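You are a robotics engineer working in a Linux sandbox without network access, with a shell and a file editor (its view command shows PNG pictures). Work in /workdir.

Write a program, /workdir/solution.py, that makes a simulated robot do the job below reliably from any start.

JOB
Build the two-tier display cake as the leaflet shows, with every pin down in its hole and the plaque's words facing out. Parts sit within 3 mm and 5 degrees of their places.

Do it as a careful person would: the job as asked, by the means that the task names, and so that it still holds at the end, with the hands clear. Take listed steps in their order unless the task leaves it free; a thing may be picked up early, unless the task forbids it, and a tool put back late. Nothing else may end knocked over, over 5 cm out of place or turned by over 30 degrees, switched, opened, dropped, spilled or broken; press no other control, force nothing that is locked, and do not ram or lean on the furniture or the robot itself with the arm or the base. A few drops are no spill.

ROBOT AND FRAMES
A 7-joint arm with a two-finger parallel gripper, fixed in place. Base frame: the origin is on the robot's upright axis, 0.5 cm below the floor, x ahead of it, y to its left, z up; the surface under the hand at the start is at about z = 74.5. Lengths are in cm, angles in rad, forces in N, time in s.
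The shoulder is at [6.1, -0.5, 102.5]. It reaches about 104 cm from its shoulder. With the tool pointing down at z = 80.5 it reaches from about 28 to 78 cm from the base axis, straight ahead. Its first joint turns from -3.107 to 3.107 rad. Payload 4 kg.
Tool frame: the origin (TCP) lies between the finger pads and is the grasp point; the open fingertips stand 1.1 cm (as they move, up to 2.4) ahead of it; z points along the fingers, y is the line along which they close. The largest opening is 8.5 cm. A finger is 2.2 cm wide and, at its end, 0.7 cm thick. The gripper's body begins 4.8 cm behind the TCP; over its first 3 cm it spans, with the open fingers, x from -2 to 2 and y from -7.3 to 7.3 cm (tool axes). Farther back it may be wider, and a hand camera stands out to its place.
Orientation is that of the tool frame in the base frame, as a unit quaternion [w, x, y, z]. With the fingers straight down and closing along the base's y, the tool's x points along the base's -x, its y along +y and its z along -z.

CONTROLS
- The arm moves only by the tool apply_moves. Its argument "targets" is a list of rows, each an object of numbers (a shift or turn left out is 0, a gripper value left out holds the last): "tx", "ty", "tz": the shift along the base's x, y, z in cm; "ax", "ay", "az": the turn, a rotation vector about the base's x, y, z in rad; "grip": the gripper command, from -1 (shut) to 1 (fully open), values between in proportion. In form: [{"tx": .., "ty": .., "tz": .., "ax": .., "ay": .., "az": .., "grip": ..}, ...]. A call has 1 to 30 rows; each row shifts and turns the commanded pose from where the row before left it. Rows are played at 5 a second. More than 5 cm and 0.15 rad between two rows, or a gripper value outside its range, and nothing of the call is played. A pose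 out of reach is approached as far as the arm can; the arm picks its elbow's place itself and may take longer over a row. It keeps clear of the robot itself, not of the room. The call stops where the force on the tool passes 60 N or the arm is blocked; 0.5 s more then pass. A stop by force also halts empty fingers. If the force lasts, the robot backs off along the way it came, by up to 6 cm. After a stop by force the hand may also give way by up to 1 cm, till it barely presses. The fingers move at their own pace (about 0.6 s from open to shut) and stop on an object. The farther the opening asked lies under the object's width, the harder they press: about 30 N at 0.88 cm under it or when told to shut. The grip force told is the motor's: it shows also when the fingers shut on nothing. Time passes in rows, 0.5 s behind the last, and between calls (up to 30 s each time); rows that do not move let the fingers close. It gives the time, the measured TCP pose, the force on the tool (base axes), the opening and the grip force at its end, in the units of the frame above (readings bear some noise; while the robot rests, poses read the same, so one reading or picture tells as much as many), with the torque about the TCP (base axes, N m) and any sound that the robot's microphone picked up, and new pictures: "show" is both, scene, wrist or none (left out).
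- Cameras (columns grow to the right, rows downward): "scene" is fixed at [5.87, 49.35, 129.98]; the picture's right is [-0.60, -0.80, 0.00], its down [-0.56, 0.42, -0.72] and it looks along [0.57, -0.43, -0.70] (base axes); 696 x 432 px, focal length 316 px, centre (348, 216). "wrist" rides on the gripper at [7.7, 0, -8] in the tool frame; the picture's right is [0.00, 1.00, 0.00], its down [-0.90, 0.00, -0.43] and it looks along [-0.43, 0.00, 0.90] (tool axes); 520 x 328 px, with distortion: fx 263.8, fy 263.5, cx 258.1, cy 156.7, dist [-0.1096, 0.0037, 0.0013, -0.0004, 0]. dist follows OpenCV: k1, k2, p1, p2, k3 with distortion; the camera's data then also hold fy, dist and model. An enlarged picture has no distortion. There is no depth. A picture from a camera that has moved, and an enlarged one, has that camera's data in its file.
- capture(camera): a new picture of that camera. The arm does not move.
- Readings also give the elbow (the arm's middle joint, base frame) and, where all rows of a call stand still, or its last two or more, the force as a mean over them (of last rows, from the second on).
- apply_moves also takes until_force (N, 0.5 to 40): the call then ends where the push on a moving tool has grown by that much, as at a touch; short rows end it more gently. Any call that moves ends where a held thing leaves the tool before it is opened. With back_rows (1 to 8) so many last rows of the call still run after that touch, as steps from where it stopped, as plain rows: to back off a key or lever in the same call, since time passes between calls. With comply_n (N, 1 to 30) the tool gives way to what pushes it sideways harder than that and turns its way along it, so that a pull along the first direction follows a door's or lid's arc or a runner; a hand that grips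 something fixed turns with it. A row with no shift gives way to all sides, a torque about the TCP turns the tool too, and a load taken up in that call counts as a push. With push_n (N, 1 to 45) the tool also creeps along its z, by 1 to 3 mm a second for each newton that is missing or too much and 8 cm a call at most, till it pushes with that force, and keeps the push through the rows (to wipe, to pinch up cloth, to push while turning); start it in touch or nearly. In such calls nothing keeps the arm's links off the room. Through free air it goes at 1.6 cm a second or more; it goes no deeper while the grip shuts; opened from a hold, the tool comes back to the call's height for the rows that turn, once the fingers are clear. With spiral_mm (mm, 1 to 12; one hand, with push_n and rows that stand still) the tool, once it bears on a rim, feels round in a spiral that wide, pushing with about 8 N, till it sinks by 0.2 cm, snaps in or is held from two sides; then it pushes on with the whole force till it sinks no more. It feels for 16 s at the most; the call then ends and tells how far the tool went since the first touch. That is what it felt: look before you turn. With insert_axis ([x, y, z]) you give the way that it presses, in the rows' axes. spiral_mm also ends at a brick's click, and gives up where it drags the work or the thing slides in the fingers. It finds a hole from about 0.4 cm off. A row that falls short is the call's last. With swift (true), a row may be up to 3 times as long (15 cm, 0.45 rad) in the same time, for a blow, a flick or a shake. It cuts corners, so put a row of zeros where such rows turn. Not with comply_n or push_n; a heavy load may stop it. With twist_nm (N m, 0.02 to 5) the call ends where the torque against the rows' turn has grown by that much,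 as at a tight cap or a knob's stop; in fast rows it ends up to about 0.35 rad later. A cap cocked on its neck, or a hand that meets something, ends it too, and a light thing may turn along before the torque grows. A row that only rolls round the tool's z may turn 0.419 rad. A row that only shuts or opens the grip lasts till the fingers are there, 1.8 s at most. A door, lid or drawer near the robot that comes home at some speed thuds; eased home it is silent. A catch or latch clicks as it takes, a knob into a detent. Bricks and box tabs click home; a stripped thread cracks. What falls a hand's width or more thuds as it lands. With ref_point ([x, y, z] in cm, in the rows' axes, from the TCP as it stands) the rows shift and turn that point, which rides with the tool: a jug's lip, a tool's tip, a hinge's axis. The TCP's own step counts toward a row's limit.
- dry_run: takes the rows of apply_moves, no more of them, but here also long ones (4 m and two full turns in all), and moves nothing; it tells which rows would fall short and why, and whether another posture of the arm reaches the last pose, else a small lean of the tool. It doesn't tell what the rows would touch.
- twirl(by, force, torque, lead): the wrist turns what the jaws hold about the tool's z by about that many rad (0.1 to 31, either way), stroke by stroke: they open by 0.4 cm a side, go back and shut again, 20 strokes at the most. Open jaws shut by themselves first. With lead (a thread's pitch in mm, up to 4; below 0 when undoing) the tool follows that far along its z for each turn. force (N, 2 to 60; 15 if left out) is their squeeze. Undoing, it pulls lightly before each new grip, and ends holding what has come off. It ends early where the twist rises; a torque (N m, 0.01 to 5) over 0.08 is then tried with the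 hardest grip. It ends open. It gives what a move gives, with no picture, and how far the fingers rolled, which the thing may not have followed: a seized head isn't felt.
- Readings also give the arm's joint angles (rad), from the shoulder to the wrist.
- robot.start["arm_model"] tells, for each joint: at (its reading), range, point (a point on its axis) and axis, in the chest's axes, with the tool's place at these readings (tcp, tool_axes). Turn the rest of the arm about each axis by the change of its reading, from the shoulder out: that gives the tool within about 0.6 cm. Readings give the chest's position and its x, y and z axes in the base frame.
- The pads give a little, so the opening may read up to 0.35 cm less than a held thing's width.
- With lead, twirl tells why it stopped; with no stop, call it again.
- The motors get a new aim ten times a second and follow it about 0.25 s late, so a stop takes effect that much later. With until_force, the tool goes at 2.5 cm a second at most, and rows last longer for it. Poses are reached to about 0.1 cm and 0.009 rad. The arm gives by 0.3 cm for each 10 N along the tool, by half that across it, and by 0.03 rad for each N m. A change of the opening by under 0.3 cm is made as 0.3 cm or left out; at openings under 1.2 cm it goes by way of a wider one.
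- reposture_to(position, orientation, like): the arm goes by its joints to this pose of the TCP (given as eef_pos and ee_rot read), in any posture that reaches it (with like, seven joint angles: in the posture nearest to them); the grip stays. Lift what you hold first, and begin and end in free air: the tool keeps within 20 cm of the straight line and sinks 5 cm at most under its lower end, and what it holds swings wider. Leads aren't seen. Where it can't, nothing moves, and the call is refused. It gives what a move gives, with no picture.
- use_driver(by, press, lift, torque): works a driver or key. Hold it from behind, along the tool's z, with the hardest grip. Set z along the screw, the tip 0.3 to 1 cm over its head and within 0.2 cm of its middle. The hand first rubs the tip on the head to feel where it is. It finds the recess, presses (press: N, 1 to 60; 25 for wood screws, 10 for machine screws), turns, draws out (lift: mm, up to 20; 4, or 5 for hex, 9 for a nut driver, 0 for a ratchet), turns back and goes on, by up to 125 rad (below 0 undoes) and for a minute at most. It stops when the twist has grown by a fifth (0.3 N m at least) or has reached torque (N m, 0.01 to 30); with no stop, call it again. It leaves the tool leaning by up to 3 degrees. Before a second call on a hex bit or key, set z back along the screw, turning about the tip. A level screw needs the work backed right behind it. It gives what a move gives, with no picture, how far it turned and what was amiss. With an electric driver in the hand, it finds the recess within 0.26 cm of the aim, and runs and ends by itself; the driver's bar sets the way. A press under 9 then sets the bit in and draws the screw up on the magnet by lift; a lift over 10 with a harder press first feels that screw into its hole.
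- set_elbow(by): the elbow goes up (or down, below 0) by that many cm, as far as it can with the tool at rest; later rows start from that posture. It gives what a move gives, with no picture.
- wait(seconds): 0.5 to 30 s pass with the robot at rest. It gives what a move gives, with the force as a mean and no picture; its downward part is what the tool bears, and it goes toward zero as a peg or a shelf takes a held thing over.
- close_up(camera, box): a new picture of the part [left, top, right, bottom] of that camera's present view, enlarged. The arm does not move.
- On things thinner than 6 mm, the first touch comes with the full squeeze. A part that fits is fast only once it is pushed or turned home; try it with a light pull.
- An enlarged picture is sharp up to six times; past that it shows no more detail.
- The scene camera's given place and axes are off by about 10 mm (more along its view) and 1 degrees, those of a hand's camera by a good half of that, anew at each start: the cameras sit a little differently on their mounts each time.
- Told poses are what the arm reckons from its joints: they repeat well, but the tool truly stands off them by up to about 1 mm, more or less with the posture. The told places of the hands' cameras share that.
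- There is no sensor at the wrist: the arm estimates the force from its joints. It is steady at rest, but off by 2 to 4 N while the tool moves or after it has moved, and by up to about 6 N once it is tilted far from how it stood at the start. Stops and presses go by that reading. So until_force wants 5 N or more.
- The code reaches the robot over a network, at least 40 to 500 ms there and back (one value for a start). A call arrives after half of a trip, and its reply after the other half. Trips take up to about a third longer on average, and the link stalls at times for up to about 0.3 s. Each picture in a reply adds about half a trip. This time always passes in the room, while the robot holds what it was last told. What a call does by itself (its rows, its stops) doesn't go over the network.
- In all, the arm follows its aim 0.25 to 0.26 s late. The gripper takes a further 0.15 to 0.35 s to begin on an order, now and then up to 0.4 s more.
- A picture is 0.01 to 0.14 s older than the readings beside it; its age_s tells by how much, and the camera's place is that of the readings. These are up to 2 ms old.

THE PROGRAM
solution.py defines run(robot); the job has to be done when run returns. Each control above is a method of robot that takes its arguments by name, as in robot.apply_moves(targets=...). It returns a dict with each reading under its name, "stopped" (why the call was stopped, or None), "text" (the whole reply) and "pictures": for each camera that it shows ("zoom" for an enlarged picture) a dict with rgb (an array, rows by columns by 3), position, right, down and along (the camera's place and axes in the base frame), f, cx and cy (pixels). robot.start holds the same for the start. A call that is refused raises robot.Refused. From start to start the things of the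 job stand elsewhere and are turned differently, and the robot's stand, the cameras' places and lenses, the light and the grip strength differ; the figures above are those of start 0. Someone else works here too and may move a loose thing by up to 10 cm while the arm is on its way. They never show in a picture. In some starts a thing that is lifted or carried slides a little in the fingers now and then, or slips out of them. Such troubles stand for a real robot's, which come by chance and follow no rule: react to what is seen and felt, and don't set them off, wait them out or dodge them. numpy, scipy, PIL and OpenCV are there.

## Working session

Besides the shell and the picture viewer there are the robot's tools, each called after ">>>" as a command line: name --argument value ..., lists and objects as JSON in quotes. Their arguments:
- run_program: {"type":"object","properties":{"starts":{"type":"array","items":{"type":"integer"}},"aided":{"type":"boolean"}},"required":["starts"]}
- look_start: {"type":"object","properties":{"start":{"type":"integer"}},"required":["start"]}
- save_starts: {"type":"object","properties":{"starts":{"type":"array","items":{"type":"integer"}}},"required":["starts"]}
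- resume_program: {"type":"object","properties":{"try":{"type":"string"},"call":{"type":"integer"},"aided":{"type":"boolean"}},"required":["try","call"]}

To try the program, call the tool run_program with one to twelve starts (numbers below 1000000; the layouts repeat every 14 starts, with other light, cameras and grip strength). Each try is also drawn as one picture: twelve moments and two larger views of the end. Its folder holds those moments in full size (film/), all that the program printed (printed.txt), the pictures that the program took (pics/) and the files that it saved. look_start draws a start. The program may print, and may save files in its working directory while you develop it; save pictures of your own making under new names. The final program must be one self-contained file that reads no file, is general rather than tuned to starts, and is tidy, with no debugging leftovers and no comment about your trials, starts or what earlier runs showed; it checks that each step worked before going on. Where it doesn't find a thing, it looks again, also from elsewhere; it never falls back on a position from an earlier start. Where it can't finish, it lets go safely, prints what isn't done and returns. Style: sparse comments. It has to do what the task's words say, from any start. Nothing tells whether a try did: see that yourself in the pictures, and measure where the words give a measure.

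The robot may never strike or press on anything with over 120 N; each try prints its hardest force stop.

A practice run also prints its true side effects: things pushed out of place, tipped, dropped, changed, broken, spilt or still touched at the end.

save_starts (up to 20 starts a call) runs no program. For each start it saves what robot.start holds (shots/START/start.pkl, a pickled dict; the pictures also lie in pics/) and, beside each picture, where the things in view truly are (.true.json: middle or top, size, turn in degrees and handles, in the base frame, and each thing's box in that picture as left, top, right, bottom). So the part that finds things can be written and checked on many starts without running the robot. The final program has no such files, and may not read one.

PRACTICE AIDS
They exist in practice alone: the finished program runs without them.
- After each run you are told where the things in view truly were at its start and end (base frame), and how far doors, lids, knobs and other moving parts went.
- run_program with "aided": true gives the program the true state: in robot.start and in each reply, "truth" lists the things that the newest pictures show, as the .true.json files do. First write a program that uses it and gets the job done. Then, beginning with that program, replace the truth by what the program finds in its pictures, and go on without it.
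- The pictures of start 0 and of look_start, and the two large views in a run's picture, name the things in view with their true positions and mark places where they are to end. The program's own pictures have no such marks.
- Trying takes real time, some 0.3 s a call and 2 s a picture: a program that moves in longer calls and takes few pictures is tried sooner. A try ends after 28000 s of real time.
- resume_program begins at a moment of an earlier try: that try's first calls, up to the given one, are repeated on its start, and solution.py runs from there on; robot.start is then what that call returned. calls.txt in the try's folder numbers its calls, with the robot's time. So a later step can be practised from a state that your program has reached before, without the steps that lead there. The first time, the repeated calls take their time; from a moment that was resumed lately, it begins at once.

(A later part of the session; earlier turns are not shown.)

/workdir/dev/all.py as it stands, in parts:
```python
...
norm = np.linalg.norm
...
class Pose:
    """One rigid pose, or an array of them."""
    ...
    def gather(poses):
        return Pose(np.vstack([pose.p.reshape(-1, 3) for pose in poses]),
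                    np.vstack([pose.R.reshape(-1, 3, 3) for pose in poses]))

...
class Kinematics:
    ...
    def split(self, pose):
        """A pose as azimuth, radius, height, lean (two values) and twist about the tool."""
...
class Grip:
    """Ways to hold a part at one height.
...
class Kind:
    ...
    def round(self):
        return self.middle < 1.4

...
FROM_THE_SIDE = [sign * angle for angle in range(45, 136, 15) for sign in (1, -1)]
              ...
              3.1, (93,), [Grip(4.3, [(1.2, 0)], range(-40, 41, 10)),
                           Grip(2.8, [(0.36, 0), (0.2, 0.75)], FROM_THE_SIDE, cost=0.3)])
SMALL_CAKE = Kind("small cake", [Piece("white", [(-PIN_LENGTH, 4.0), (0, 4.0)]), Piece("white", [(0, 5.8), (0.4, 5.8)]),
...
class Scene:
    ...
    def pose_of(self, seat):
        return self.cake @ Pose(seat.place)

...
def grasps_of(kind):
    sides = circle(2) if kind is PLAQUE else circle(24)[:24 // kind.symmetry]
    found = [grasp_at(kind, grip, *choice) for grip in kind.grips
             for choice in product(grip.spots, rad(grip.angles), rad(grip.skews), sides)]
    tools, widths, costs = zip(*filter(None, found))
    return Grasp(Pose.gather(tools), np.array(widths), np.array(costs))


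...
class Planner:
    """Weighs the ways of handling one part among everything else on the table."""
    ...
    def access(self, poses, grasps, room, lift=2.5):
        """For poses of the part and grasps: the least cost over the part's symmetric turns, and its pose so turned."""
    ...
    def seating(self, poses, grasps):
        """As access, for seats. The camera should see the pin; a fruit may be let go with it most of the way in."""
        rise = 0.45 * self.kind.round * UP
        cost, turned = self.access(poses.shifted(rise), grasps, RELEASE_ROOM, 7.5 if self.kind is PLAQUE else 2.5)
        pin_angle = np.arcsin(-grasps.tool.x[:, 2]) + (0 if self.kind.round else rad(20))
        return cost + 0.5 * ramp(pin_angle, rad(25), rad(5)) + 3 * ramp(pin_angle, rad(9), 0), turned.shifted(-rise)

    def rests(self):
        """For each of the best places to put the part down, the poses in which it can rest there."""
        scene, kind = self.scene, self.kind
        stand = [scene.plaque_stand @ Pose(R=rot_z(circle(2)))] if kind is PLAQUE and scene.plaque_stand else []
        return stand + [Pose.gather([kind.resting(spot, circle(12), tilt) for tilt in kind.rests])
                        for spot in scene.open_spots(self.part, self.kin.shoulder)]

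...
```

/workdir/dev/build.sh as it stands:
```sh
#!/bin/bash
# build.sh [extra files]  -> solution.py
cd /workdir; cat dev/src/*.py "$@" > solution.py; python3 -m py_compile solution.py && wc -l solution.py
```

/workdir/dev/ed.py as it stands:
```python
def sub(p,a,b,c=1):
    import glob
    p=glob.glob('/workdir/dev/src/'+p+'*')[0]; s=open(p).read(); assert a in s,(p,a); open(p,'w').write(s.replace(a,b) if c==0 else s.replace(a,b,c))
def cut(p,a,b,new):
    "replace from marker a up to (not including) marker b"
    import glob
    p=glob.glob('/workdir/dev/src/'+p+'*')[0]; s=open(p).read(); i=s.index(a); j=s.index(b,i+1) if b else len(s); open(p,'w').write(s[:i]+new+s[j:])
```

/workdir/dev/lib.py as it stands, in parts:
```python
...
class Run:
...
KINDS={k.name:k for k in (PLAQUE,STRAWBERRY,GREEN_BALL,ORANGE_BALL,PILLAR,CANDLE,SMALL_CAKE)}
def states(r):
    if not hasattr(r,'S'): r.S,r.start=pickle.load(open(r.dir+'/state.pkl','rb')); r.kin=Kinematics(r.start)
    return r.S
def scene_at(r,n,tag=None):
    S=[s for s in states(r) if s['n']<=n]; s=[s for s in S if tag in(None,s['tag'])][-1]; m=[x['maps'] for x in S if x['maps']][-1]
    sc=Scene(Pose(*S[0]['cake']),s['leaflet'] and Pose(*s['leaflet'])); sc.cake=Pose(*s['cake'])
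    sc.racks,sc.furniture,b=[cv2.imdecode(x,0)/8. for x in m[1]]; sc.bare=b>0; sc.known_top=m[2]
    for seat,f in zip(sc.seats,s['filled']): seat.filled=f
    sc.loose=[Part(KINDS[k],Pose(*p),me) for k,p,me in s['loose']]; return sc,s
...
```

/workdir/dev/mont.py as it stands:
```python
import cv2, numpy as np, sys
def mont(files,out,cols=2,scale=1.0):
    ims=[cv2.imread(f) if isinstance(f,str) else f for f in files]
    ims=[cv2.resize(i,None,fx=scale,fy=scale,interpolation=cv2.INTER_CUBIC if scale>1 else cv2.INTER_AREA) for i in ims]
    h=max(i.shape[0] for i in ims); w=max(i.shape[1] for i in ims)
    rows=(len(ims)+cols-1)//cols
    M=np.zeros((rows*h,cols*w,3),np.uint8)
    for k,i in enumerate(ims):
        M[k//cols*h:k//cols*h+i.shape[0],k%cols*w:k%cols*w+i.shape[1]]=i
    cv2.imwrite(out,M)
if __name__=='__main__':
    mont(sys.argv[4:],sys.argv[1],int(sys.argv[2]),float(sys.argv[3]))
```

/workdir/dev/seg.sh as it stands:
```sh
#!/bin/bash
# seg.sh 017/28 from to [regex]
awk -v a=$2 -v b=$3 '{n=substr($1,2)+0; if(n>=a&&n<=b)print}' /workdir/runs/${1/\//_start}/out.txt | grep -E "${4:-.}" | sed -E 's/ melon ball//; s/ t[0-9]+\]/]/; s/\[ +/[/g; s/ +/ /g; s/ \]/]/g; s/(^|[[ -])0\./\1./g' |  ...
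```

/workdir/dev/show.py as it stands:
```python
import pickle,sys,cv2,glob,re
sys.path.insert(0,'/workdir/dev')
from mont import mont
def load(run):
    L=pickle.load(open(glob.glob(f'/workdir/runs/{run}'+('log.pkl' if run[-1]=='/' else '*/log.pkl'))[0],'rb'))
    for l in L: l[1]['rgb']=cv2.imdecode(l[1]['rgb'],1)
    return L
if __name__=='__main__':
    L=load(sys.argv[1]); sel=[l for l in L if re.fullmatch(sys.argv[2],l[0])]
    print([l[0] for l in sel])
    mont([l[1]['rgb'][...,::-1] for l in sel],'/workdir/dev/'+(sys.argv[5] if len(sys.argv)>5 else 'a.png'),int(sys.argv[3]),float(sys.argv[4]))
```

```bash
cd /workdir; cat dev/t_plan.py; grep -n "def " dev/lib.py; for s in 45 48 47; do W=170 dev/seg.sh 035/$s 600 2000 'plan|SETBACK' | awk '{print}' | tail -n +1 | uniq -f2 | head -14; echo; done
```

```text
from lib import *
for n in sys.argv[1:]:
    n,*calls=n.split(':'); r=Run(n.replace('/','_start')); S=states(r)
    for i,s in enumerate(S):
        if s['tag']=='plan' and (not calls or str(s['n']) in calls[0].split(',')):
            sc,_=scene_at(r,s['n'],'plan'); m=[x for x in S[:i] if x['tag']=='measured'][-1]['part'][0]; k=KINDS[m[0]]
            part=min([p for p in sc.loose if p.kind is k],key=lambda p:norm(p.pose.p-m[1][0])); t=time.time()
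            P=Planner(r.kin,sc,part); pl=P.plan([x for x in sc.seats if x.kind is k and not x.filled])
            print(n,s['n'],k.name[:6],part.centre,tilt(part.pose),fplan(pl),round(time.time()-t,1))
8:    def __init__(s,name):
13:    def view(s,i):
15:def bgr(v): return np.ascontiguousarray(v.picture['rgb'][...,::-1])
16:def mark(im,px,c=(255,0,255),r=2):
19:def out(ims,cols,scale=1,name='a'): mont(ims,f'/workdir/dev/{name}.png',cols,scale)
21:def overlay(kind,pose,v,reach=.1,crop=None):
30:def tilt(p): return round(float(np.degrees(np.arccos(np.clip(p.z[2],-1,1)))),1)
31:def learn(make,x0,cases,rounds=4,sig=.3):
41:        def res(z):
50:def trace(*a): pass
51:def fplan(a):
57:def states(r):
60:def scene_at(r,n,tag=None):
66:def layout(n):
70:def KIN():
[600 p232] plan cost 2.51 lean 49 gamma 45 skew 0 gc 1.61 room 1.3 seat [3.2 1.85 9.83]
[625 p240] plan cost 7.53 lean 4 gamma -90 skew 0 gc 1.61 room 1.3 HOP [61.96 -35.97 73.89] tilt 93.0
[644 p245] plan cost 2.50 lean 48 gamma 45 skew 0 gc 1.61 room 1.3 seat [3.2 -1.85 9.83]
[669 p253] plan cost 11.98 lean 4 gamma -90 skew 0 gc .75 room 1.3 HOP [63.18 -4.02 73.89] tilt 93.0
[689 p258] plan cost 11.65 lean 4 gamma -90 skew 0 gc .75 room 1.3 HOP [63.6 -5.57 73.89] tilt 93.0
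[708 p263] plan cost 11.62 lean 4 gamma -90 skew 0 gc .75 room 1.3 HOP [63.18 -4.02 73.89] tilt 93.0
[728 p268] plan cost 11.62 lean 5 gamma -90 skew 0 gc .75 room 1.3 HOP [63.6 -5.57 73.89] tilt 93.0
[747 p273] plan cost 11.62 lean 4 gamma -90 skew 0 gc .75 room 1.3 HOP [63.18 -4.02 73.89] tilt 93.0
[767 p278] plan cost 11.64 lean 4 gamma -90 skew 0 gc .75 room 1.3 HOP [63.6 -5.57 73.89] tilt 93.0
[786 p283] plan cost 11.62 lean 4 gamma -90 skew 0 gc .75 room 1.3 HOP [63.18 -4.02 73.89] tilt 93.0
[806 p288] plan cost 11.63 lean 4 gamma -90 skew 0 gc .75 room 1.3 HOP [63.6 -5.57 73.89] tilt 93.0
[825 p293] plan cost 11.63 lean 4 gamma -90 skew 0 gc .75 room 1.3 HOP [63.18 -4.02 73.89] tilt 93.0
[845 p298] plan cost 11.63 lean 4 gamma -90 skew 0 gc .75 room 1.3 HOP [63.6 -5.57 73.89] tilt 93.0
[864 p303] plan cost 11.62 lean 4 gamma -90 skew 0 gc .75 room 1.3 HOP [63.18 -4.02 73.89] tilt 93.0

[623 p251] plan cost .17 lean 20 gamma 20 skew 0 gc .00 room 1.3 seat [3.2 -1.85 9.83]
[645 p258] plan cost .64 lean 10 gamma 10 skew 0 gc .00 room 1.3 seat [-3.2 1.85 9.83]
[656 p259] SETBACK a candle slipped out of the fingers
[709 p283] plan cost .64 lean 10 gamma 10 skew 0 gc .00 room 1.3 seat [-3.2 1.85 9.83]
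[730 p290] plan cost 1.03 lean 10 gamma 10 skew 0 gc .00 room 1.3 seat [-3.2 -1.85 9.83]
[741 p291] SETBACK a candle slipped out of the fingers
[796 p315] plan cost .96 lean 20 gamma 20 skew 0 gc .00 room 1.3 seat [. 3.7 9.83]
[820 p323] plan cost 7.36 lean 3 gamma -90 skew 0 gc .75 room 1.3 HOP [64.21 9.15 74.13] tilt 93.0
[840 p328] plan cost 2.52 lean 48 gamma 45 skew 0 gc 1.61 room 1.3 seat [-3.2 -1.85 9.83]
[864 p336] plan cost 6.93 lean 4 gamma 90 skew 0 gc .75 room 1.3 HOP [64.21 9.15 74.13] tilt 93.0
[885 p341] plan cost 2.52 lean 49 gamma 45 skew 0 gc 1.61 room 1.3 seat [-. -3.7 9.83]
[908 p348] plan cost 1.84 lean 40 gamma 40 skew 0 gc .00 room 1.3 seat [-. -3.7 9.83]
[926 p353] plan NONE
[934 p357] SETBACK a plaque is not where it was seen

[611 p251] plan cost .15 lean 20 gamma 20 skew 0 gc .00 room 1.3 seat [-. -3.7 9.83]
[633 p258] plan cost .18 lean 10 gamma 10 skew 0 gc .00 room 1.3 seat [. 3.7 9.83]
[644 p259] SETBACK a candle slipped out of the fingers
[697 p283] plan cost .17 lean 10 gamma 10 skew 0 gc .00 room 1.3 seat [. 3.7 9.83]
[719 p290] plan cost .37 lean 10 gamma 10 skew 0 gc .00 room 1.3 seat [3.2 -1.85 9.83]
[730 p291] SETBACK a candle slipped out of the fingers
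[785 p315] plan cost .49 lean 10 gamma 10 skew 0 gc .00 room 1.3 seat [3.2 -1.85 9.83]
[808 p323] plan cost 8.14 lean 12 gamma 105 skew 0 gc 1.61 room 1.3 HOP [70.85 11.59 75.6] tilt 93.0
[827 p328] plan cost 2.55 lean 34 gamma 60 skew 0 gc 1.61 room 1.3 seat [3.2 1.85 9.83]
[855 p337] SETBACK a candle is not where it was seen
[909 p362] plan NONE
[924 p369] SETBACK a plaque is not where it was seen
[985 p395] SETBACK a candle is not where it was seen
[1038 p420] plan NONE
```

```bash
cd /workdir; cat dev/src/50_chart.py dev/src/60_move.py
```

```text
# ---------------------------------------------------------------- maps

class Chart:
    """A square grid seen from above."""

    def __init__(self, middle, half, step=0.25):
        self.step, self.count = step, int(2 * half / step) + 1
        self.corner = at_height(middle - half, 0)
        self.points = self.point(np.indices((self.count, self.count)).transpose(1, 2, 0))

    def point(self, cells):
        return self.corner + self.step * (cells @ np.eye(2, 3))

    def read(self, image, points):
        cells = np.clip(np.rint((points - self.corner)[..., :2] / self.step).astype(int), 0, self.count - 1)
        return image[cells[..., 0], cells[..., 1]]

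    def window(self, middle, radius):
        low, high = (np.maximum((middle - self.corner + r) / self.step, 0).astype(int) for r in (-radius, radius))
        return np.s_[low[0]:high[0] + 2, low[1]:high[1] + 2]

    def evidence(self, views, colour, z, cake=None):
        """A colour layer on the level z, as a mean over the views that see each cell."""
        points = at_height(self.points, z)
        total, seen = np.zeros((2, self.count, self.count), np.float32)
        for view in views:
            pixels = view.project(points)
            weight = view.sample(view.free, pixels)
            if cake is not None:
                share = np.maximum(cake[2] - points[..., 2:], 0) / (view.origin[2] - points[..., 2:])
                weight *= (share[..., 0] == 0) | (flat_distance(points + share * (view.origin - points), cake) > 9.4)
            total += weight * view.sample(view.layer(colour), pixels)
            seen += weight
        return np.where(seen > 0.5, total / np.maximum(seen, 0.5), np.float32(colour == "light"))

    def ring(self, inner, outer_radius):
        reach = int(outer_radius / self.step)
        radius = self.step * np.hypot(*np.mgrid[-reach:reach + 1, -reach:reach + 1])
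        return ((radius >= inner) & (radius <= outer_radius)).astype(np.uint8)

    def ring_mean(self, image, inner, outer_radius):
        ring = self.ring(inner, outer_radius)
        return cv2.filter2D(image, -1, ring / ring.sum())

    def peaks(self, score, least, apart, most):
        """The best places of a score, as (score, point)."""
        score, found = score.copy(), []
        while score.max() > least and len(found) < most:
            found.append((score.max(), self.points.reshape(-1, 3)[score.argmax()]))
            window = self.window(found[-1][1], apart)
            score[window] *= flat_distance(self.points[window], found[-1][1]) > apart
        return found


@lru_cache(maxsize=None)
def hand_points(opening, coarse):
    spacings = (1.5, 3.0, 3.8) if coarse else (0.6, 1.5, 2.0)
    fingers, linkage, body = (np.vstack([box_points(box, spacing) for box in boxes])
                              for boxes, spacing in zip(hand_boxes(opening), spacings))
    wrist = (abs(body[:, :2]).max(1) == 3.8)
    body[wrist, :2] = 3.9 * unit(body[wrist, :2])
    return fingers, np.r_[linkage, body]


class Relief:
    """The height of everything in the way, widened by three margins; spare scales the two small ones."""

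    def __init__(self, chart, heights, spare=1.0):
        self.chart, self.spare = chart, spare
        self.tight, self.near, self.far = (cv2.dilate(heights.astype(np.float32), chart.ring(0, margin))
                                           for margin in (0.25 * spare, 0.8 * spare, 2.5))

    def gap(self, heights, points):
        return (points[..., 2] - self.chart.read(heights, points)).min(-1)

    def crowding(self, tool, width, room):
        """0 where a closing hand has ample room, more where it is close to things, infinite where it hits them."""
        fingers, rest = hand_points(round(width + room, 1), False)
        shut = hand_points(round(width, 1), False)[0]
        fingers, rest = tool.carry(np.r_[fingers, shut[shut[:, 2] == shut[:, 2].max()]]), tool.carry(rest)
        hits = (self.gap(self.tight, fingers) < 0.3 * self.spare - 0.2) | (self.gap(self.near, rest) < 0.6 * self.spare)
        close = ramp(self.gap(self.near, fingers), 0.25, -0.3) + ramp(self.gap(self.far, rest), 2.0, -1.0)
        return np.where(hits, np.inf, close)

    def roomy(self, tool, opening, load=NOTHING, margin=2.0):
        points = np.vstack(hand_points(round(opening, 1), True) + (load,))
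        return self.gap(self.far if margin > 1 else self.near, tool.carry(points)) > margin

    def in_sight(self, point, eyes):
        line_of_sight = point + unit(eyes - point)[..., None, :] * np.arange(3.5, 20)[:, None]
        return self.gap(self.near, line_of_sight) > 0.5


# ---------------------------------------------------------------- moving and looking

class Mover:
    """Takes the hand through free air."""

    def __init__(self, arm, camera, kinematics):
        self.arm, self.camera, self.kin = arm, camera, kinematics

    def route(self, goal, relief):
        """A low path to the goal within the working range and clear of all things, or None."""
        kin = self.kin
        ends = kin.split(self.arm.pose), kin.split(goal)
        least = min(kin.slack(self.arm.pose), kin.slack(goal), 0) - 0.04

        def free(a, b, margin):
            poses = kin.arc(a, b, 2)
            return kin.slack(poses).min() > least and relief.roomy(poses, self.arm.opening, self.arm.load, margin).all()

        def ways_up(end, height):
            for upright, inward in product((1, 0.6, 0), (0, 4, -5, 10, -12, 20)):
                via = np.r_[end[0], end[1] - inward, max(end[2], height), upright * end[3:5], end[5]]
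                if free(via, via, 2.0) and (free(end, via, 0.3) or upright == 1 and inward == 0):
                    yield via

        if free(*ends, 2.0):
            return list(kin.arc(*ends))
        for height in min(ends[0][2], ends[1][2]) + np.arange(3, 45, 3):
            for first, second in product(*(islice(ways_up(end, height), 0, 12, 3) for end in ends)):
                if free(first, second, 2.0):
                    return [*kin.arc(ends[0], first), *kin.arc(first, second), *kin.arc(second, ends[1])]
        return None

    def travel(self, goal, relief):
        arm, kin = self.arm, self.kin
        path = self.route(goal, relief)
        if path is None:
            raise Setback("there is no free way for the hand")
        if kin.follow(arm.joints, path) is None or (abs(arm.joints[2]) > 0.9 and not len(arm.load)):
            arm.raise_elbow()
        if kin.follow(arm.joints, path) is None:
            self.untwist(goal, relief)
            path = self.route(goal, relief)
        path = [arm.pose] + (path or [])
        if len(path) < 2 or not arm.play(path[1:]):
            reason, reached = arm.stopped, np.argmin([norm(pose.p - arm.pose.p) for pose in path])
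            arm.play(path[:reached][::-1][:3])
            raise Setback(f"the arm stopped on its way ({reason or 'out of reach'})")

    def untwist(self, goal, relief):
        """Goes by the joints, high above everything, to a tidy posture on the goal's side."""
        arm, kin = self.arm, self.kin
        here, there = (kin.join([min(azimuth, MAST_AZIMUTH - 0.65), 54, kin.shoulder[2] + 7, 0, 0, twist])
                       for azimuth, *_, twist in (kin.split(arm.pose), kin.split(goal)))
        arm.play(self.route(here, relief) or line(arm.pose, here))
        for _ in range(3):
            if arm.pose.p[2] > kin.shoulder[2] - 2:
                with suppress(arm.robot.Refused):
                    return arm.reposture(there, kin.tidy_joints(there))
            unwound = rot(-0.9 * arm.joints[6] * kin.forward(arm.joints)[2][6]) @ arm.pose.R
            arm.slide(Pose(at_height(arm.pose.p, there.p[2]), unwound))
            arm.raise_elbow()
            there = there.shifted(4 * UP)
        raise Setback("the arm finds no better posture")

    def viewpoint(self, point, relief, distance, wanted=None, unlike=()):
        """A tool pose that shows a point, from a wanted side or from another side than earlier views."""
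        kin, on_tool = self.kin, self.camera.on_tool
        pans, row = ([-0.55, 0.55], -0.28) if len(self.arm.load) else ([-0.3, 0, 0.3], -0.08)
        lean, side, twist, pan = every(rad([0, 14, 28, 42]), circle(8), rad(np.arange(-150, 151, 25)), pans)
        turn = rot_z(bearing(point - kin.shoulder)) @ rot(lean[:, None] * heading(side)) @ rot_z(twist) @ TOOL_DOWN
        toward = -dot(turn, (unit(outer(pan, AHEAD) + [0, row, 1]) @ on_tool.R.T)[:, None])
        tools = Pose(point + distance * toward - turn @ on_tool.p, turn)
        slack = kin.slack(tools)
        cost = (0.4 * lean + 0.25 * norm(rotvec(turn @ self.arm.pose.R.T), axis=-1) + 0.3 * ramp(slack, 0.4, 0)
                + 0.3 * abs(pan) + 2.0 * ~relief.in_sight(point, point + toward))
        if wanted is None:
            cost += 2 * np.maximum(angle_between(toward, UP) - rad(32), 0)
        else:
            cost += 4 * angle_between(toward, wanted)
        for view in unlike:
            cost += 5 * np.maximum(rad(42) - angle_between(toward, view.origin - point), 0)
        for extra in (0, 5, 10, 18):
            backed = tools.shifted(extra * toward)
            best = [k for k in np.argsort(cost + 99 * (kin.slack(backed) < 0.08))[:150] if cost[k] < cost.min() + 1 + extra / 3]
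            good = (kin.slack(backed[best]) >= 0.08) & relief.roomy(backed[best], self.arm.opening, self.arm.load)
            if good.any():
                return backed[best[good.argmax()]]
        raise Setback("no place to look from")

    def look_at(self, point, relief, distance, radius=None, **options):
        """A wide view toward a point, or a close one of what lies within a radius of it."""
        self.travel(self.viewpoint(point, relief, distance, **options), relief)
        return self.camera.close(point, radius) if radius else self.camera.wide()
```

```bash
cd /workdir/dev; python3 - <<'E'
from ed import *
sub('40_',"""                           Grip(2.8, [(0.36, 0), (0.2, 0.75)], FROM_THE_SIDE, cost=0.3)])""",
"""                           Grip(2.8, [(0.36, 0), (0.2, 0.75)], FROM_THE_SIDE, cost=0.3),
                           Grip(4.7, [(0.36, 0), (0.2, 0.75)], [-37, -30, 30, 37] + FROM_THE_SIDE, cost=0.6)])""")
E
cd ..; dev/build.sh dev/x_dev.py; python3 dev/t_plan.py 035/44:672,691 035/45:625,669,689 035/48:820,864,926 035/47:808,909
```

```text
2364 solution.py
035/44 672 candle [55.06 37.6  73.89] 94.0 cost 13.48 lean 4 gamma 90 skew 0 gc 1.61 room 0.6 HOP [57.23 21.74 74.06] tilt 93.0 0.3
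035/44 691 candle [57.64 24.86 73.88] 93.8 cost 11.65 lean 4 gamma -90 skew 0 gc 0.75 room 1.3 HOP [54.13 24.84 74.06] tilt 93.0 0.5
035/45 625 candle [ 67.87 -10.11  73.71] 93.7 cost 7.53 lean 4 gamma -90 skew 0 gc 1.61 room 1.3 HOP [ 61.96 -35.97  73.89] tilt 93.0 0.3
035/45 669 candle [75.68  0.58 73.73] 94.1 cost 11.98 lean 4 gamma -90 skew 0 gc 0.75 room 1.3 HOP [63.18 -4.02 73.89] tilt 93.0 0.4
035/45 689 candle [66.25 -3.66 73.71] 93.6 cost 11.65 lean 4 gamma -90 skew 0 gc 0.75 room 1.3 HOP [63.6  -5.57 73.89] tilt 93.0 0.4
035/48 820 candle [39.34 25.28 76.25] 93.3 cost 7.31 lean 3 gamma -90 skew 0 gc 0.75 room 1.3 HOP [64.21  9.15 74.13] tilt 93.0 0.3
035/48 864 candle [51.54 35.21 73.97] 94.2 cost 6.93 lean 4 gamma 90 skew 0 gc 0.75 room 1.3 HOP [64.21  9.15 74.13] tilt 93.0 0.3
035/48 926 candle [59.6  24.57 74.06] 98.0 NONE 0.1
035/47 808 candle [48.57  8.71 77.73] 93.3 cost 3.39 lean 33 gamma 60 skew 0 gc 1.91 room 1.3 seat [3.2  1.85 9.83] 0.1
035/47 909 candle [55.63 19.93 75.76] 101.7 NONE 0.1
```

```bash
cd /workdir; cat > dev/t_c.py <<'E'
from lib import *
for n in sys.argv[1:]:
    n,c=n.split(':'); r=Run(n.replace('/','_start')); S=states(r)
    i=[i for i,s in enumerate(S) if s['tag']=='plan' and str(s['n'])==c][0]; s=S[i]
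    sc,_=scene_at(r,s['n'],'plan'); m=[x for x in S[:i] if x['tag']=='measured'][-1]['part'][0]; k=KINDS[m[0]]
    part=min([p for p in sc.loose if p.kind is k],key=lambda p:norm(p.pose.p-m[1][0]))
    P=Planner(r.kin,sc,part); seats=[x for x in sc.seats if x.kind is k and not x.filled]
    print(n,[sc.pose_of(x).p for x in seats],sc.cake.p, sc.table)
    G=grasps_of(k); final=np.flatnonzero((abs(G.tool.y[:, 2]) < 0.2) & (G.tool.z[:, 2] < -0.45))
    se=P.seating(Pose.gather([sc.pose_of(x) for x in seats]),G[final])[0].min(0)
    re=np.min([P.access(rs,G[final],1.5)[0].min(0) for rs in P.rests()],0)
    for j,f in enumerate(final):
        t=G.tool[f]; print(' ',round(np.degrees(np.arcsin(-t.x[2]))),t.p.round(1),round(G.cost[f],1),se[j].round(2),re[j].round(2))
E
python3 dev/t_c.py 035/44:691 035/45:689
```

```text
035/44 [array([45.15, 49.69, 90.98])] [42.77 46.86 81.15] 73.34551077757155
  -40 [-0.8  0.   5.2] 0.0 inf inf
  -30 [-0.6  0.   5.3] 0.0 inf inf
  -20 [-0.4  0.   5.4] 0.0 4.38 inf
  -10 [-0.2  0.   5.5] 0.0 1.13 inf
  0 [0.  0.  5.5] 0.0 1.49 inf
  10 [0.2 0.  5.5] 0.0 1.01 inf
  20 [0.4 0.  5.4] 0.0 0.91 inf
  30 [0.6 0.  5.3] 0.0 inf inf
  40 [0.8 0.  5.2] 0.0 inf inf
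  45 [1.4 0.  4.2] 0.7 inf inf
  -45 [-1.4  0.   4.2] 0.7 inf inf
  60 [1.8 0.  3.8] 0.7 inf inf
  -60 [-1.8  0.   3.8] 0.7 inf inf
  45 [2.1 0.  3.8] 1.6 inf 0.51
  -45 [-2.1  0.   3.8] 1.6 inf 0.66
  60 [2.3 0.  3.3] 1.6 inf 0.25
  -60 [-2.3  0.   3.3] 1.6 inf 0.25
  -37 [-1.2  0.   6.3] 1.0 4.33 inf
  -30 [-1.   0.   6.5] 1.0 4.08 inf
  30 [1.  0.  6.5] 1.0 0.58 inf
  37 [1.2 0.  6.3] 1.0 0.83 inf
  45 [1.4 0.  6.1] 1.0 1.14 inf
  -45 [-1.4  0.   6.1] 1.0 4.64 inf
  60 [1.8 0.  5.7] 1.0 inf inf
  -60 [-1.8  0.   5.7] 1.0 inf inf
  -37 [-1.9  0.   6. ] 1.9 inf inf
  -30 [-1.7  0.   6.2] 1.9 4.41 inf
  30 [1.7 0.  6.2] 1.9 0.91 inf
  37 [1.9 0.  6. ] 1.9 inf inf
  45 [2.1 0.  5.7] 1.9 inf inf
  -45 [-2.1  0.   5.7] 1.9 inf inf
  60 [2.3 0.  5.2] 1.9 inf 0.36
  -60 [-2.3  0.   5.2] 1.9 inf 0.36
035/45 [array([66.42, 19.83, 90.89])] [63.35 17.77 81.06] 73.1823487051995
  -40 [-0.8  0.   5.2] 0.0 inf inf
  -30 [-0.6  0.   5.3] 0.0 inf inf
  -20 [-0.4  0.   5.4] 0.0 4.38 inf
  -10 [-0.2  0.   5.5] 0.0 1.13 inf
  0 [0.  0.  5.5] 0.0 1.54 inf
  10 [0.2 0.  5.5] 0.0 0.76 inf
  20 [0.4 0.  5.4] 0.0 0.88 inf
  30 [0.6 0.  5.3] 0.0 inf inf
  40 [0.8 0.  5.2] 0.0 inf inf
  45 [1.4 0.  4.2] 0.7 inf inf
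  -45 [-1.4  0.   4.2] 0.7 inf inf
  60 [1.8 0.  3.8] 0.7 inf inf
  -60 [-1.8  0.   3.8] 0.7 inf inf
  45 [2.1 0.  3.8] 1.6 inf 0.51
  -45 [-2.1  0.   3.8] 1.6 inf 0.66
  60 [2.3 0.  3.3] 1.6 inf 0.25
  -60 [-2.3  0.   3.3] 1.6 inf 0.25
  -37 [-1.2  0.   6.3] 1.0 4.33 inf
  -30 [-1.   0.   6.5] 1.0 4.07 inf
  30 [1.  0.  6.5] 1.0 0.57 inf
  37 [1.2 0.  6.3] 1.0 0.83 inf
  45 [1.4 0.  6.1] 1.0 1.14 inf
  -45 [-1.4  0.   6.1] 1.0 4.64 inf
  60 [1.8 0.  5.7] 1.0 inf inf
  -60 [-1.8  0.   5.7] 1.0 inf inf
  -37 [-1.9  0.   6. ] 1.9 inf inf
  -30 [-1.7  0.   6.2] 1.9 4.38 inf
  30 [1.7 0.  6.2] 1.9 0.88 inf
  37 [1.9 0.  6. ] 1.9 inf inf
  45 [2.1 0.  5.7] 1.9 inf inf
  -45 [-2.1  0.   5.7] 1.9 inf inf
  60 [2.3 0.  5.2] 1.9 inf 0.36
  -60 [-2.3  0.   5.2] 1.9 inf 0.36
```

```bash
cd /workdir/dev; python3 - <<'E'
from ed import *
sub('40_',"""Grip(4.7, [(0.36, 0), (0.2, 0.75)], [-37, -30, 30, 37] + FROM_THE_SIDE, cost=0.6)])""",
"""Grip(4.9, [(0.2, 0.75), (0.15, 0.85)], (30, 35, 40, 45, 60), cost=0.6)])""")
E
cd ..; dev/build.sh dev/x_dev.py; python3 dev/t_c.py 035/44:691 | tail -10; python3 dev/t_plan.py 035/44:672,691 035/45:625,669,689 035/48:820,864,926 035/47:808,909;  W=200 dev/seg.sh 035/46 740 800
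```

```text
2364 solution.py
  30 [1.7 0.  6.4] 1.9 0.89 inf
  35 [1.9 0.  6.3] 1.9 0.97 inf
  40 [2.  0.  6.1] 1.9 inf inf
  45 [2.1 0.  5.9] 1.9 inf inf
  60 [2.3 0.  5.4] 1.9 inf inf
  30 [1.9 0.  6.4] 2.0 0.84 0.96
  35 [2.  0.  6.3] 2.0 inf 0.71
  40 [2.1 0.  6.1] 2.0 inf 0.61
  45 [2.2 0.  5.9] 2.0 inf 0.51
  60 [2.4 0.  5.3] 2.0 inf 0.26
035/44 672 candle [55.06 37.6  73.89] 94.0 cost 10.21 lean 4 gamma 90 skew 0 gc 1.61 room 0.6 HOP [64.23  2.18 74.06] tilt 93.0 0.3
035/44 691 candle [57.64 24.86 73.88] 93.8 cost 8.37 lean 4 gamma -90 skew 0 gc 0.75 room 1.3 HOP [64.23  2.18 74.06] tilt 93.0 0.3
035/45 625 candle [ 67.87 -10.11  73.71] 93.7 cost 7.53 lean 4 gamma -90 skew 0 gc 1.61 room 1.3 HOP [ 61.96 -35.97  73.89] tilt 93.0 0.2
035/45 669 candle [75.68  0.58 73.73] 94.1 cost 9.04 lean 19 gamma 75 skew 0 gc 1.61 room 1.3 HOP [ 69.96 -35.22  73.89] tilt 93.0 0.3
035/45 689 candle [66.25 -3.66 73.71] 93.6 cost 9.04 lean 4 gamma -90 skew 0 gc 0.75 room 1.3 HOP [ 69.96 -35.22  73.89] tilt 93.0 0.3
035/48 820 candle [39.34 25.28 76.25] 93.3 cost 7.31 lean 3 gamma -90 skew 0 gc 0.75 room 1.3 HOP [64.21  9.15 74.13] tilt 93.0 0.2
035/48 864 candle [51.54 35.21 73.97] 94.2 cost 6.93 lean 4 gamma 90 skew 0 gc 0.75 room 1.3 HOP [64.21  9.15 74.13] tilt 93.0 0.3
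035/48 926 candle [59.6  24.57 74.06] 98.0 NONE 0.0
035/47 808 candle [48.57  8.71 77.73] 93.3 cost 3.41 lean 33 gamma 60 skew 0 gc 1.91 room 1.3 seat [3.2  1.85 9.83] 0.1
035/47 909 candle [55.63 19.93 75.76] 101.7 NONE 0.1
[757 p295] stock [45.26 45.92 82.43] -147.2 straw[19.6 35.3 76.]; green[34.9 33.6 76.]; green[12.6 50.3 76.]; orang[6.1 60.1 76.]; orang[38.6 57.3 76.]; straw[12.6 72.8 76.]; green[44.4 62.1 76.]; str
[767 p299] SETBACK a candle is not where it was seen
[767 p299] SETBACK there is no free way for the hand
[767 p299] SETBACK there is no free way for the hand
[769 p299] END 9 real 1040 cpu 174
```

```bash
cd /workdir; sed -n 1,14p dev/lib.py; sed -n 57,70p dev/lib.py; cat dev/src/85_survey.py; sed -n 755,772p runs/035_start46/calls.txt | cut -c1-200
```

```text
import sys,glob,time,os; sys.path.insert(0,'/workdir/dev')
from show import load
from mont import mont
exec(compile(''.join(open(f).read() for f in sorted(glob.glob('/workdir/dev/src/*.py'))),'/workdir/dev/all.py','exec'))
open('/workdir/dev/all.py','w').write(''.join(open(f).read() for f in sorted(glob.glob('/workdir/dev/src/*.py'))))
np.set_printoptions(precision=2,suppress=True,linewidth=200)
class Run:
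    def __init__(s,name):
        s.dir=glob.glob(f'/workdir/runs/{name}')[0]; s.L=load(os.path.basename(s.dir)+'/'); s.M=Mount(); s.casts={}
        s.on_tool=Pose(np.array([7.75,0,-8.12]),rot([-.348,-.349,1.542]))
        if os.path.exists(s.dir+'/cal.npy'):
            x=np.load(s.dir+'/cal.npy'); s.M.set(x[:6]); s.cake=Pose(x[6:9],rot_z(x[9])); s.table=x[8]-7.8; s.casts={'wrist':x[10:13],'zoom':x[13:16]}; s.on_tool=Pose(x[16:19],rot(x[19:22]))
    def view(s,i):
        l=s.L[i]; v=View(l[1],s.M,s.casts.get('wrist' if 'dist' in l[1] else 'zoom'),opening=l[4]); v.tool=v.told@s.on_tool.inverse(); v.truth=l[5]; v.tag=l[0]; return v
def states(r):
    if not hasattr(r,'S'): r.S,r.start=pickle.load(open(r.dir+'/state.pkl','rb')); r.kin=Kinematics(r.start)
    return r.S
def scene_at(r,n,tag=None):
    S=[s for s in states(r) if s['n']<=n]; s=[s for s in S if tag in(None,s['tag'])][-1]; m=[x['maps'] for x in S if x['maps']][-1]
    sc=Scene(Pose(*S[0]['cake']),s['leaflet'] and Pose(*s['leaflet'])); sc.cake=Pose(*s['cake'])
    sc.racks,sc.furniture,b=[cv2.imdecode(x,0)/8. for x in m[1]]; sc.bare=b>0; sc.known_top=m[2]
    for seat,f in zip(sc.seats,s['filled']): seat.filled=f
    sc.loose=[Part(KINDS[k],Pose(*p),me) for k,p,me in s['loose']]; return sc,s
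def layout(n):
    d=pickle.load(open('/workdir/dev/scenes.pkl','rb'))[n]; sc=Scene(Pose(*d['cake']),Pose(*d['leaflet']))
    sc.racks,sc.furniture,b=[cv2.imdecode(x,0)/8. for x in d['maps']]; sc.bare=b>0; sc.known_top=d['top']
    sc.loose=[Part(KINDS[k],Pose(*p),me) for k,p,me in d['loose']]; return sc
def KIN():
# ---------------------------------------------------------------- looking over the table

ROUGH_TABLE_HEIGHT = 74.5


class Surveyor:
    """Moves the camera about to set up the scene and to keep it current."""

    def __init__(self, mover):
        self.mover, self.arm, self.camera, self.kin = mover, mover.arm, mover.camera, mover.kin
        self.scene, self.sweep_turns = None, cycle(rad([8, -8, 0, 20, -20]))

    def sweep(self, azimuth, table, relief):
        views = []
        offsets = rad(np.linspace(-65, 65, 6))
        if self.kin.split(self.arm.pose)[0] > azimuth:
            offsets = offsets[::-1]
        for radius, lean, way in ((46, 0, 1), (50, 24, -1), (60, 42, 1)):
            for offset in offsets[::way]:
                with suppress(Setback):
                    self.mover.travel(self.kin.join([azimuth + offset, radius, table + 30, 0, -rad(lean), 0]), relief)
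                    views.append(self.camera.wide())
        return views

    def look_around(self, point, relief, distance, slope, turn=0.0):
        sides = bearing(point - self.kin.shoulder) + turn + circle(4)
        return [self.mover.look_at(point, relief, distance, wanted=UP + slope * heading(side)) for side in sides]

    def set_up(self, overview):
        """Finds the bare cake, calibrates the camera on it, and takes stock of the table."""
        chart, table = Chart(30 * AHEAD, 90, 0.5), ROUGH_TABLE_HEIGHT
        relief = Relief(chart, np.full(chart.points.shape[:2], table + 16))
        heights = table + np.array([-2.4, 0, 2.0])
        in_reach = (abs(norm(chart.points, axis=-1) - 68) < 32) & (abs(bearing(chart.points)) < 1.7)
        top = find_board([overview], chart, heights, in_reach)
        with suppress(Setback):
            self.mover.untwist(self.kin.join([self.kin.split(self.arm.pose)[0], 50, table + 30, 0, 0, 0]), relief)
        for turn in (0.0, 0.8, -0.8, 0.4):
            views = self.sweep(turn if top is None else bearing(top - self.kin.shoulder), table, relief)
            top = find_board(views, chart, heights, in_reach)
            if top is not None:
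                views += self.look_around(top, relief, 28, 0.55, turn)
                self.camera.learn_colours(views[-4:], top)
                if cake := calibrate(views, self.camera.mount, top):
                    self.scene = Scene(cake, find_leaflet(views, cake.p[2] - CAKE_HEIGHT, cake.p))
                    self.scene.take_stock(views)
                    self.find_slot()
                    return
        raise Setback("the large cake was not found")

    def find_slot(self):
        """Turns the cake's frame to the one of three possible sides that has the slot."""
        scene = self.scene
        cakes, relief = scene.cake @ Pose(R=rot_z(circle(3))), scene.relief()
        scores = [slot_score(self.mover.look_at(slot.p, relief, 26, 6, wanted=UP + 0.15 * slot.x), slot)
                  for slot in cakes @ Pose(SLOT)]
        trace("slot", np.array(scores))
        scene.cake = cakes[np.argmax(scores)]

    def find_cake_again(self, slope=0.5):
        scene = self.scene
        heights, before, chart = scene.heights(), scene.cake, Chart(scene.cake.p, 38)
        around = flat_distance(scene.chart.points, before.p)
        relief = Relief(scene.chart, np.maximum(heights, heights[around < 9].max() * (around < 20)))
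        for turn in (0.0, 0.8, 0.4):
            views = self.look_around(scene.cake.p, relief, 36, slope, turn)
            top = find_board(views, chart, [scene.table], flat_distance(chart.points, before.p) < 22, 0.55)
            scene.match_cake(views, before.p if top is None else top)
            if scene.track_cake(views):
                if not scene.seats[0].filled and flat_distance(scene.cake.p, before.p) > 1:
                    self.find_slot()
                return views
        raise Setback("the large cake was not found again")

    def survey(self):
        scene = self.scene
        self.find_cake_again()
        relief = Relief(scene.chart, np.maximum(scene.heights(), scene.table + 12))
        self.arm.set_opening(FULL_OPENING)
        azimuth = bearing(scene.cake.p - self.kin.shoulder) + next(self.sweep_turns)
        scene.take_stock(self.sweep(azimuth, scene.table, relief))
        trace("stock", self)

    def inspect(self):
        """Looks at the cake from all sides and marks as empty each seat that does not show its part's colour."""
        scene = self.scene
        views = self.find_cake_again(slope=0.9)
        for seat in scene.seats:
            body = seat.kind.body
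            if seat.filled and body.tinted:
                axis = scene.pose_of(seat).carry(outer(body.heights(4), UP))
                seat.filled = max(view.sample(view.layer(body.colour), view.project(axis)).mean() for view in views) > 0.4
                trace("inspect", seat.kind.name, np.array([view.sample(view.layer(body.colour), view.project(axis)).mean() for view in views]))

    def measure(self, part):
        """Measures a loose part from close by, and the fruit next to it."""
        scene, relief, views = self.scene, self.scene.relief(), []
        beside = [other for other in scene.loose if other.kind.round and other is not part and not other.measured
                  and flat_distance(other.centre, part.centre) < 7]
        radius = max([part.kind.reach + 2] + [flat_distance(other.centre, part.centre) + 2 for other in beside])
        may_lie = part.kind is SMALL_CAKE or not part.upright
        grounds = {scene.ground(point) for point in square(part.centre, 2.4, 1.2) if may_lie}
        for count in range(1, 5):
            views.append(self.mover.look_at(part.centre, relief, 20, radius, unlike=views))
            if count >= (2 if part.upright and part.kind in (CANDLE, SMALL_CAKE) else 3):
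                if pose := measure(part.kind, part.centre, grounds, views):
                    break
        else:
            scene.refute(part)
            raise Setback(f"a {part.kind.name} is not where it was seen")
        part.pose, part.measured = pose, True
        if part.kind in (PLAQUE, CANDLE) and not part.upright:
            lowest = pose.carry(part.kind.points)[:, 2].min()
            part.pose = pose.shifted(np.clip(min((z - lowest for z in grounds or [lowest]), key=abs), -0.2, 0.2) * UP)
        if part.kind is PLAQUE and part.upright and flat_distance(pose.p, scene.cake.p) > 13:
            scene.plaque_stand = pose
        trace("measured", part, count)
        for other in beside:
            pose = measure_fruit(other.kind, other.centre, views[:3])
            if pose and norm(other.kind.centre(pose) - other.centre) < 1.2:
                other.pose, other.measured = pose, True
                trace("  beside", other)


755 1530.2 s capture
756 1532.6 s apply_moves
757 1532.9 s capture
758 1548.7 s apply_moves
759 1551.3 s apply_moves
760 1551.6 s close_up
761 1554.3 s apply_moves
762 1554.6 s close_up
763 1558.0 s apply_moves
764 1558.2 s close_up
765 1567.2 s apply_moves
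766 1570.7 s apply_moves
767 1571.0 s close_up
768 1580.5 s apply_moves
769 1582.7 s apply_moves
```

```bash
cd /workdir; cat dev/src/76_scene.py
```

```text
# ---------------------------------------------------------------- what is known of the table

@dataclass(eq=False)
class Part:
    """A loose part; until it is measured, its pose is rough and its turn unknown."""
    kind: Kind
    pose: Pose
    measured: bool = False

    @property
    def centre(self):
        return self.kind.centre(self.pose)

    @property
    def upright(self):
        return self.pose.z[2] > 0.9


@dataclass(eq=False)
class Seat:
    """A part's place, in the large cake's frame; a doubtful one may hold a part that is not home."""
    kind: Kind
    place: np.ndarray
    filled: bool = False
    doubtful: bool = False


def leaflet_steps():
    places = {PLAQUE: [SLOT], STRAWBERRY: FRUIT_HOLES[0::3], GREEN_BALL: FRUIT_HOLES[1::3],
              ORANGE_BALL: FRUIT_HOLES[2::3], PILLAR: PILLAR_HOLES, SMALL_CAKE: [UPPER_TIER],
              CANDLE: UPPER_TIER + CANDLE_HOLES}
    return [Seat(kind, place) for kind in places for place in places[kind]]


class Scene:
    """The large cake with its seats, the loose parts, and what else stands on the table."""

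    def __init__(self, cake, leaflet):
        self.cake, self.leaflet, self.table = cake, leaflet, cake.p[2] - CAKE_HEIGHT
        self.chart = Chart(cake.p, 72)
        self.seats, self.loose, self.false_finds = leaflet_steps(), [], []
        self.plaque_stand, self.lost_at = None, {}
        self.racks = self.furniture = np.zeros(self.chart.points.shape[:2], np.float32)
        self.bare, self.known_top = self.racks > 0, [cake.p]
        if leaflet is not None:
            self.known_top += list(leaflet.carry(outer([-0.5, 0.5], LEAFLET_WIDTH * LEFT)))

    def pose_of(self, seat):
        return self.cake @ Pose(seat.place)

    def ground(self, point):
        from_cake = flat_distance(point, self.cake.p)
        return self.table + (CAKE_HEIGHT if from_cake < 9 else BOARD_HEIGHT if from_cake < 12 else self.chart.read(self.racks, point))

    def seat_under(self, kind, pose):
        """The seat whose hole holds the pin of a part at this pose, or None."""
        for seat in self.seats:
            off = self.pose_of(seat).inverse() @ pose
            if seat.kind is kind and norm(off.p[:2]) < 0.4 and abs(off.p[2]) < 0.85 and off.z[2] > 0.95 \
                    and (kind is not PLAQUE or off.x[0] > 0.99):
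                return seat
        return None

    def is_home(self, seat, pose):
        off = seat.kind.centre(pose) - seat.kind.centre(self.pose_of(seat))
        return norm(off[:2]) < 0.28 and -0.45 < off[2] < 0.24 and angle_between(pose.z, UP) < rad(4.5)

    def landmarks(self):
        """The seats on the uppermost top."""
        upper = any(seat.filled for seat in self.seats if seat.kind is SMALL_CAKE)
        return [seat for seat in self.seats if (seat.kind is CANDLE) == upper and seat.kind.symmetry > 3]

    def track_cake(self, views):
        """Refines the cake's pose by its holes and the parts in them; false if they are not where expected."""
        self.cake = Pose(at_height(self.cake.p, self.table + CAKE_HEIGHT), self.cake.R)
        marks, expected = [], 0
        for view in views:
            seats = [seat for seat in self.landmarks() if view.sees(self.pose_of(seat).p[None])[0]]
            expected += len(seats)
            marks += seen_holes(view, np.array([self.pose_of(seat).p for seat in seats if not seat.filled]), 0.9)
            for seat in filter(lambda seat: seat.filled, seats):
                due, foot = self.pose_of(seat), Pose(min(seat.kind.middle, 1.25) * UP)
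                if pose := refit(seat.kind, due, [view], [0.3, 0.3, 0.03, 0.02, 0.02, 0.01], sunk=True):
                    marks.append((view, (due @ foot).p, view.project((pose @ foot).p)))
        if len(marks) < 2:
            return False
        move, misses = fit_marks(marks, self.cake.p, np.array([1, 1, 0.08, 1e-5, 1e-5, 0.015]))
        trace("track", len(marks), expected, (move @ self.cake).p - self.cake.p, np.sort(misses)[-4:])
        if (misses < 0.2).sum() < max(2, 0.45 * expected):
            return False
        self.cake = move @ self.cake
        return True

    def match_cake(self, views, top):
        """Takes the pose near a rough middle in which most of the cake's holes and fruit show."""
        turns = self.cake.R @ rot_z(rad(np.arange(-58, 59, 2)))
        guesses, score = Pose.gather([Pose(square(top, 1.8, 0.2)[:, None], turns)]), 0
        for view in views:
            holes = view.holes(top)
            for seat in self.seats:
                places = (guesses @ Pose(seat.place)).p
                if seat.filled and seat.kind.round:
                    rim = places[:, None] + seat.kind.middle * UP + 1.1 * heading(circle(8))
                    score += view.sample(view.layer(seat.kind.body.colour), view.project(rim)).mean(1)
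                elif not seat.filled and seat in self.landmarks() and len(holes):
                    score += ramp(flat_distance(places[:, None], view.on_level(holes, places[0, 2])).min(1), 0.8, 0)
        self.cake = guesses[np.argmax(score)]

    def take_stock(self, views):
        """Lists the furniture and the missing parts anew from a survey."""
        finder = Finder(views, self.chart, self.cake.p, self.leaflet)
        searches = {PLAQUE: (finder.standing_plaques, lambda: finder.lying_plaques(self.lost_at.get(PLAQUE))),
                    STRAWBERRY: (lambda: finder.fruit("red"),),
                    GREEN_BALL: (lambda: finder.fruit("green"),),
                    ORANGE_BALL: (lambda: finder.fruit("bright orange"), lambda: finder.fruit("orange")),
                    PILLAR: (finder.standing_pillars, finder.lying_pillars),
                    SMALL_CAKE: (finder.small_cakes, finder.tipped_small_cakes),
                    CANDLE: (finder.standing_candles, finder.lying_candles)}
        self.loose = sorted((part for kind in searches for part in self.choose(kind, searches[kind])),
                            key=lambda part: (not part.upright, norm(part.centre[:2])))
        self.known_top += [part.centre for part in self.loose if part.kind is not PILLAR]
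        self.bare, self.racks = finder.bare > 0.6, RACK_HEIGHT * finder.racks
        self.furniture = np.maximum(self.racks, 9.0 * (self.chart.ring_mean(finder.on_table, 0, 8) < 0.01))
        if self.leaflet is not None:
            behind, aside, _ = self.leaflet.inverse().carry(self.chart.points).transpose(2, 0, 1)
            slope = np.minimum(behind * np.tan(LEAFLET_SLOPE), LEAFLET_HEIGHT)
            self.furniture = np.maximum(self.furniture, slope * (abs(aside) < LEAFLET_WIDTH / 2 + 0.6) * (behind < 22))

    def choose(self, kind, searches):
        """The likeliest finds of a kind, as many as there are empty seats for it."""
        def trust(find):
            score, part = find
            misses = sum(other.kind is kind and other.upright == part.upright and flat_distance(other.centre, part.centre) < 2.5
                         for other in self.false_finds)
            near_loss = ramp(flat_distance(part.centre, self.lost_at[kind]), 30, 12) if kind in self.lost_at else 0
            return score - 0.7 * misses + 0.3 * near_loss - 0.5 * ramp(flat_distance(part.centre, self.cake.p), 52, 70)

        seats = [seat for seat in self.seats if seat.kind is kind]
        taken = [kind.centre(self.pose_of(seat)) for seat in seats if seat.filled]
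        finds = [(score - 0.7 * rank, Part(kind, kind.about(middle.p, middle.R)))
                 for rank, search in enumerate(searches) if len(taken) < len(seats) for score, middle in search()]
        finds += [(9.0, Part(kind, self.pose_of(seat))) for seat in seats if seat.doubtful and not seat.filled]
        for _, part in sorted(finds, key=trust, reverse=True):
            if len(taken) < len(seats) and all(flat_distance(part.centre, other) > 1.6 for other in taken):
                taken.append(part.centre)
                yield part

    def refute(self, part):
        """Notes that a part is not where it was taken to be."""
        self.false_finds.append(Part(part.kind, part.pose))
        for seat in self.seats:
            seat.doubtful &= norm(self.pose_of(seat).p - part.pose.p) > 1

    def heights(self, without=None):
        chart, heights = self.chart, (self.table + self.furniture).astype(np.float32)

        def stamp(points):
            corners = cv2.convexHull(np.rint(16 * (points - chart.corner)[:, 1::-1] / chart.step).astype(np.int32))
            covered = cv2.fillConvexPoly(np.zeros(heights.shape, np.uint8), corners, 1, shift=4) > 0
            heights[covered] = np.maximum(heights[covered], points[:, 2].max())

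        for radius, z in ((12.0, BOARD_HEIGHT), (9.5, 1.5), (9.0, CAKE_HEIGHT)):
            stamp(at_height(self.cake.p + radius * heading(circle(60)), self.table + z))
        stamp(self.cake.carry(SLOT + box_points([-0.8, 0.8, -3, 3, -1, 0])))
        for part in self.loose + [Part(seat.kind, self.pose_of(seat), True) for seat in self.seats if seat.filled]:
            if part is without:
                continue
            if part.measured or part.upright and part.kind in (PILLAR, CANDLE, SMALL_CAKE):
                for piece in part.kind.pieces:
                    stamp(part.pose.carry(piece.points))
            else:
                top = part.centre + (7.0 if part.kind is SMALL_CAKE else 1.6) * UP
                stamp(top + part.kind.reach * heading(circle(24)))
        return heights

    def relief(self, without=None, spare=1.0):
        return Relief(self.chart, self.heights(without), spare)

    def open_spots(self, without, shoulder):
        """The roomiest places on the table that the arm reaches well."""
        chart, heights = self.chart, self.heights(without) - self.table

        def distance_in(area):
            return chart.step * cv2.distanceTransform(area.astype(np.uint8), cv2.DIST_L2, 5)

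        hull = cv2.convexHull(((np.array(self.known_top) - chart.corner)[:, 1::-1] / chart.step).astype(np.int32))
        top = cv2.fillConvexPoly(np.zeros(heights.shape, np.uint8), hull, 1)
        beyond = distance_in(top == 0)
        free = distance_in((heights < 0.2) & (chart.ring_mean(self.bare.astype(np.float32), 0, 1.5) > 0.3))
        score = (np.minimum(free, 10) + 0.4 * np.minimum(distance_in(heights < 4), 20) - 0.25 * beyond
                 - 0.5 * np.maximum(abs(flat_distance(chart.points, shoulder) - 56) - 11, 0))
        safe = (free > 3.6) & (beyond < 14) & ((free > 8) | (distance_in(top) > 1))
        return [at_height(point, self.table) for _, point in chart.peaks(score * safe, 0, 8, 8)]
```

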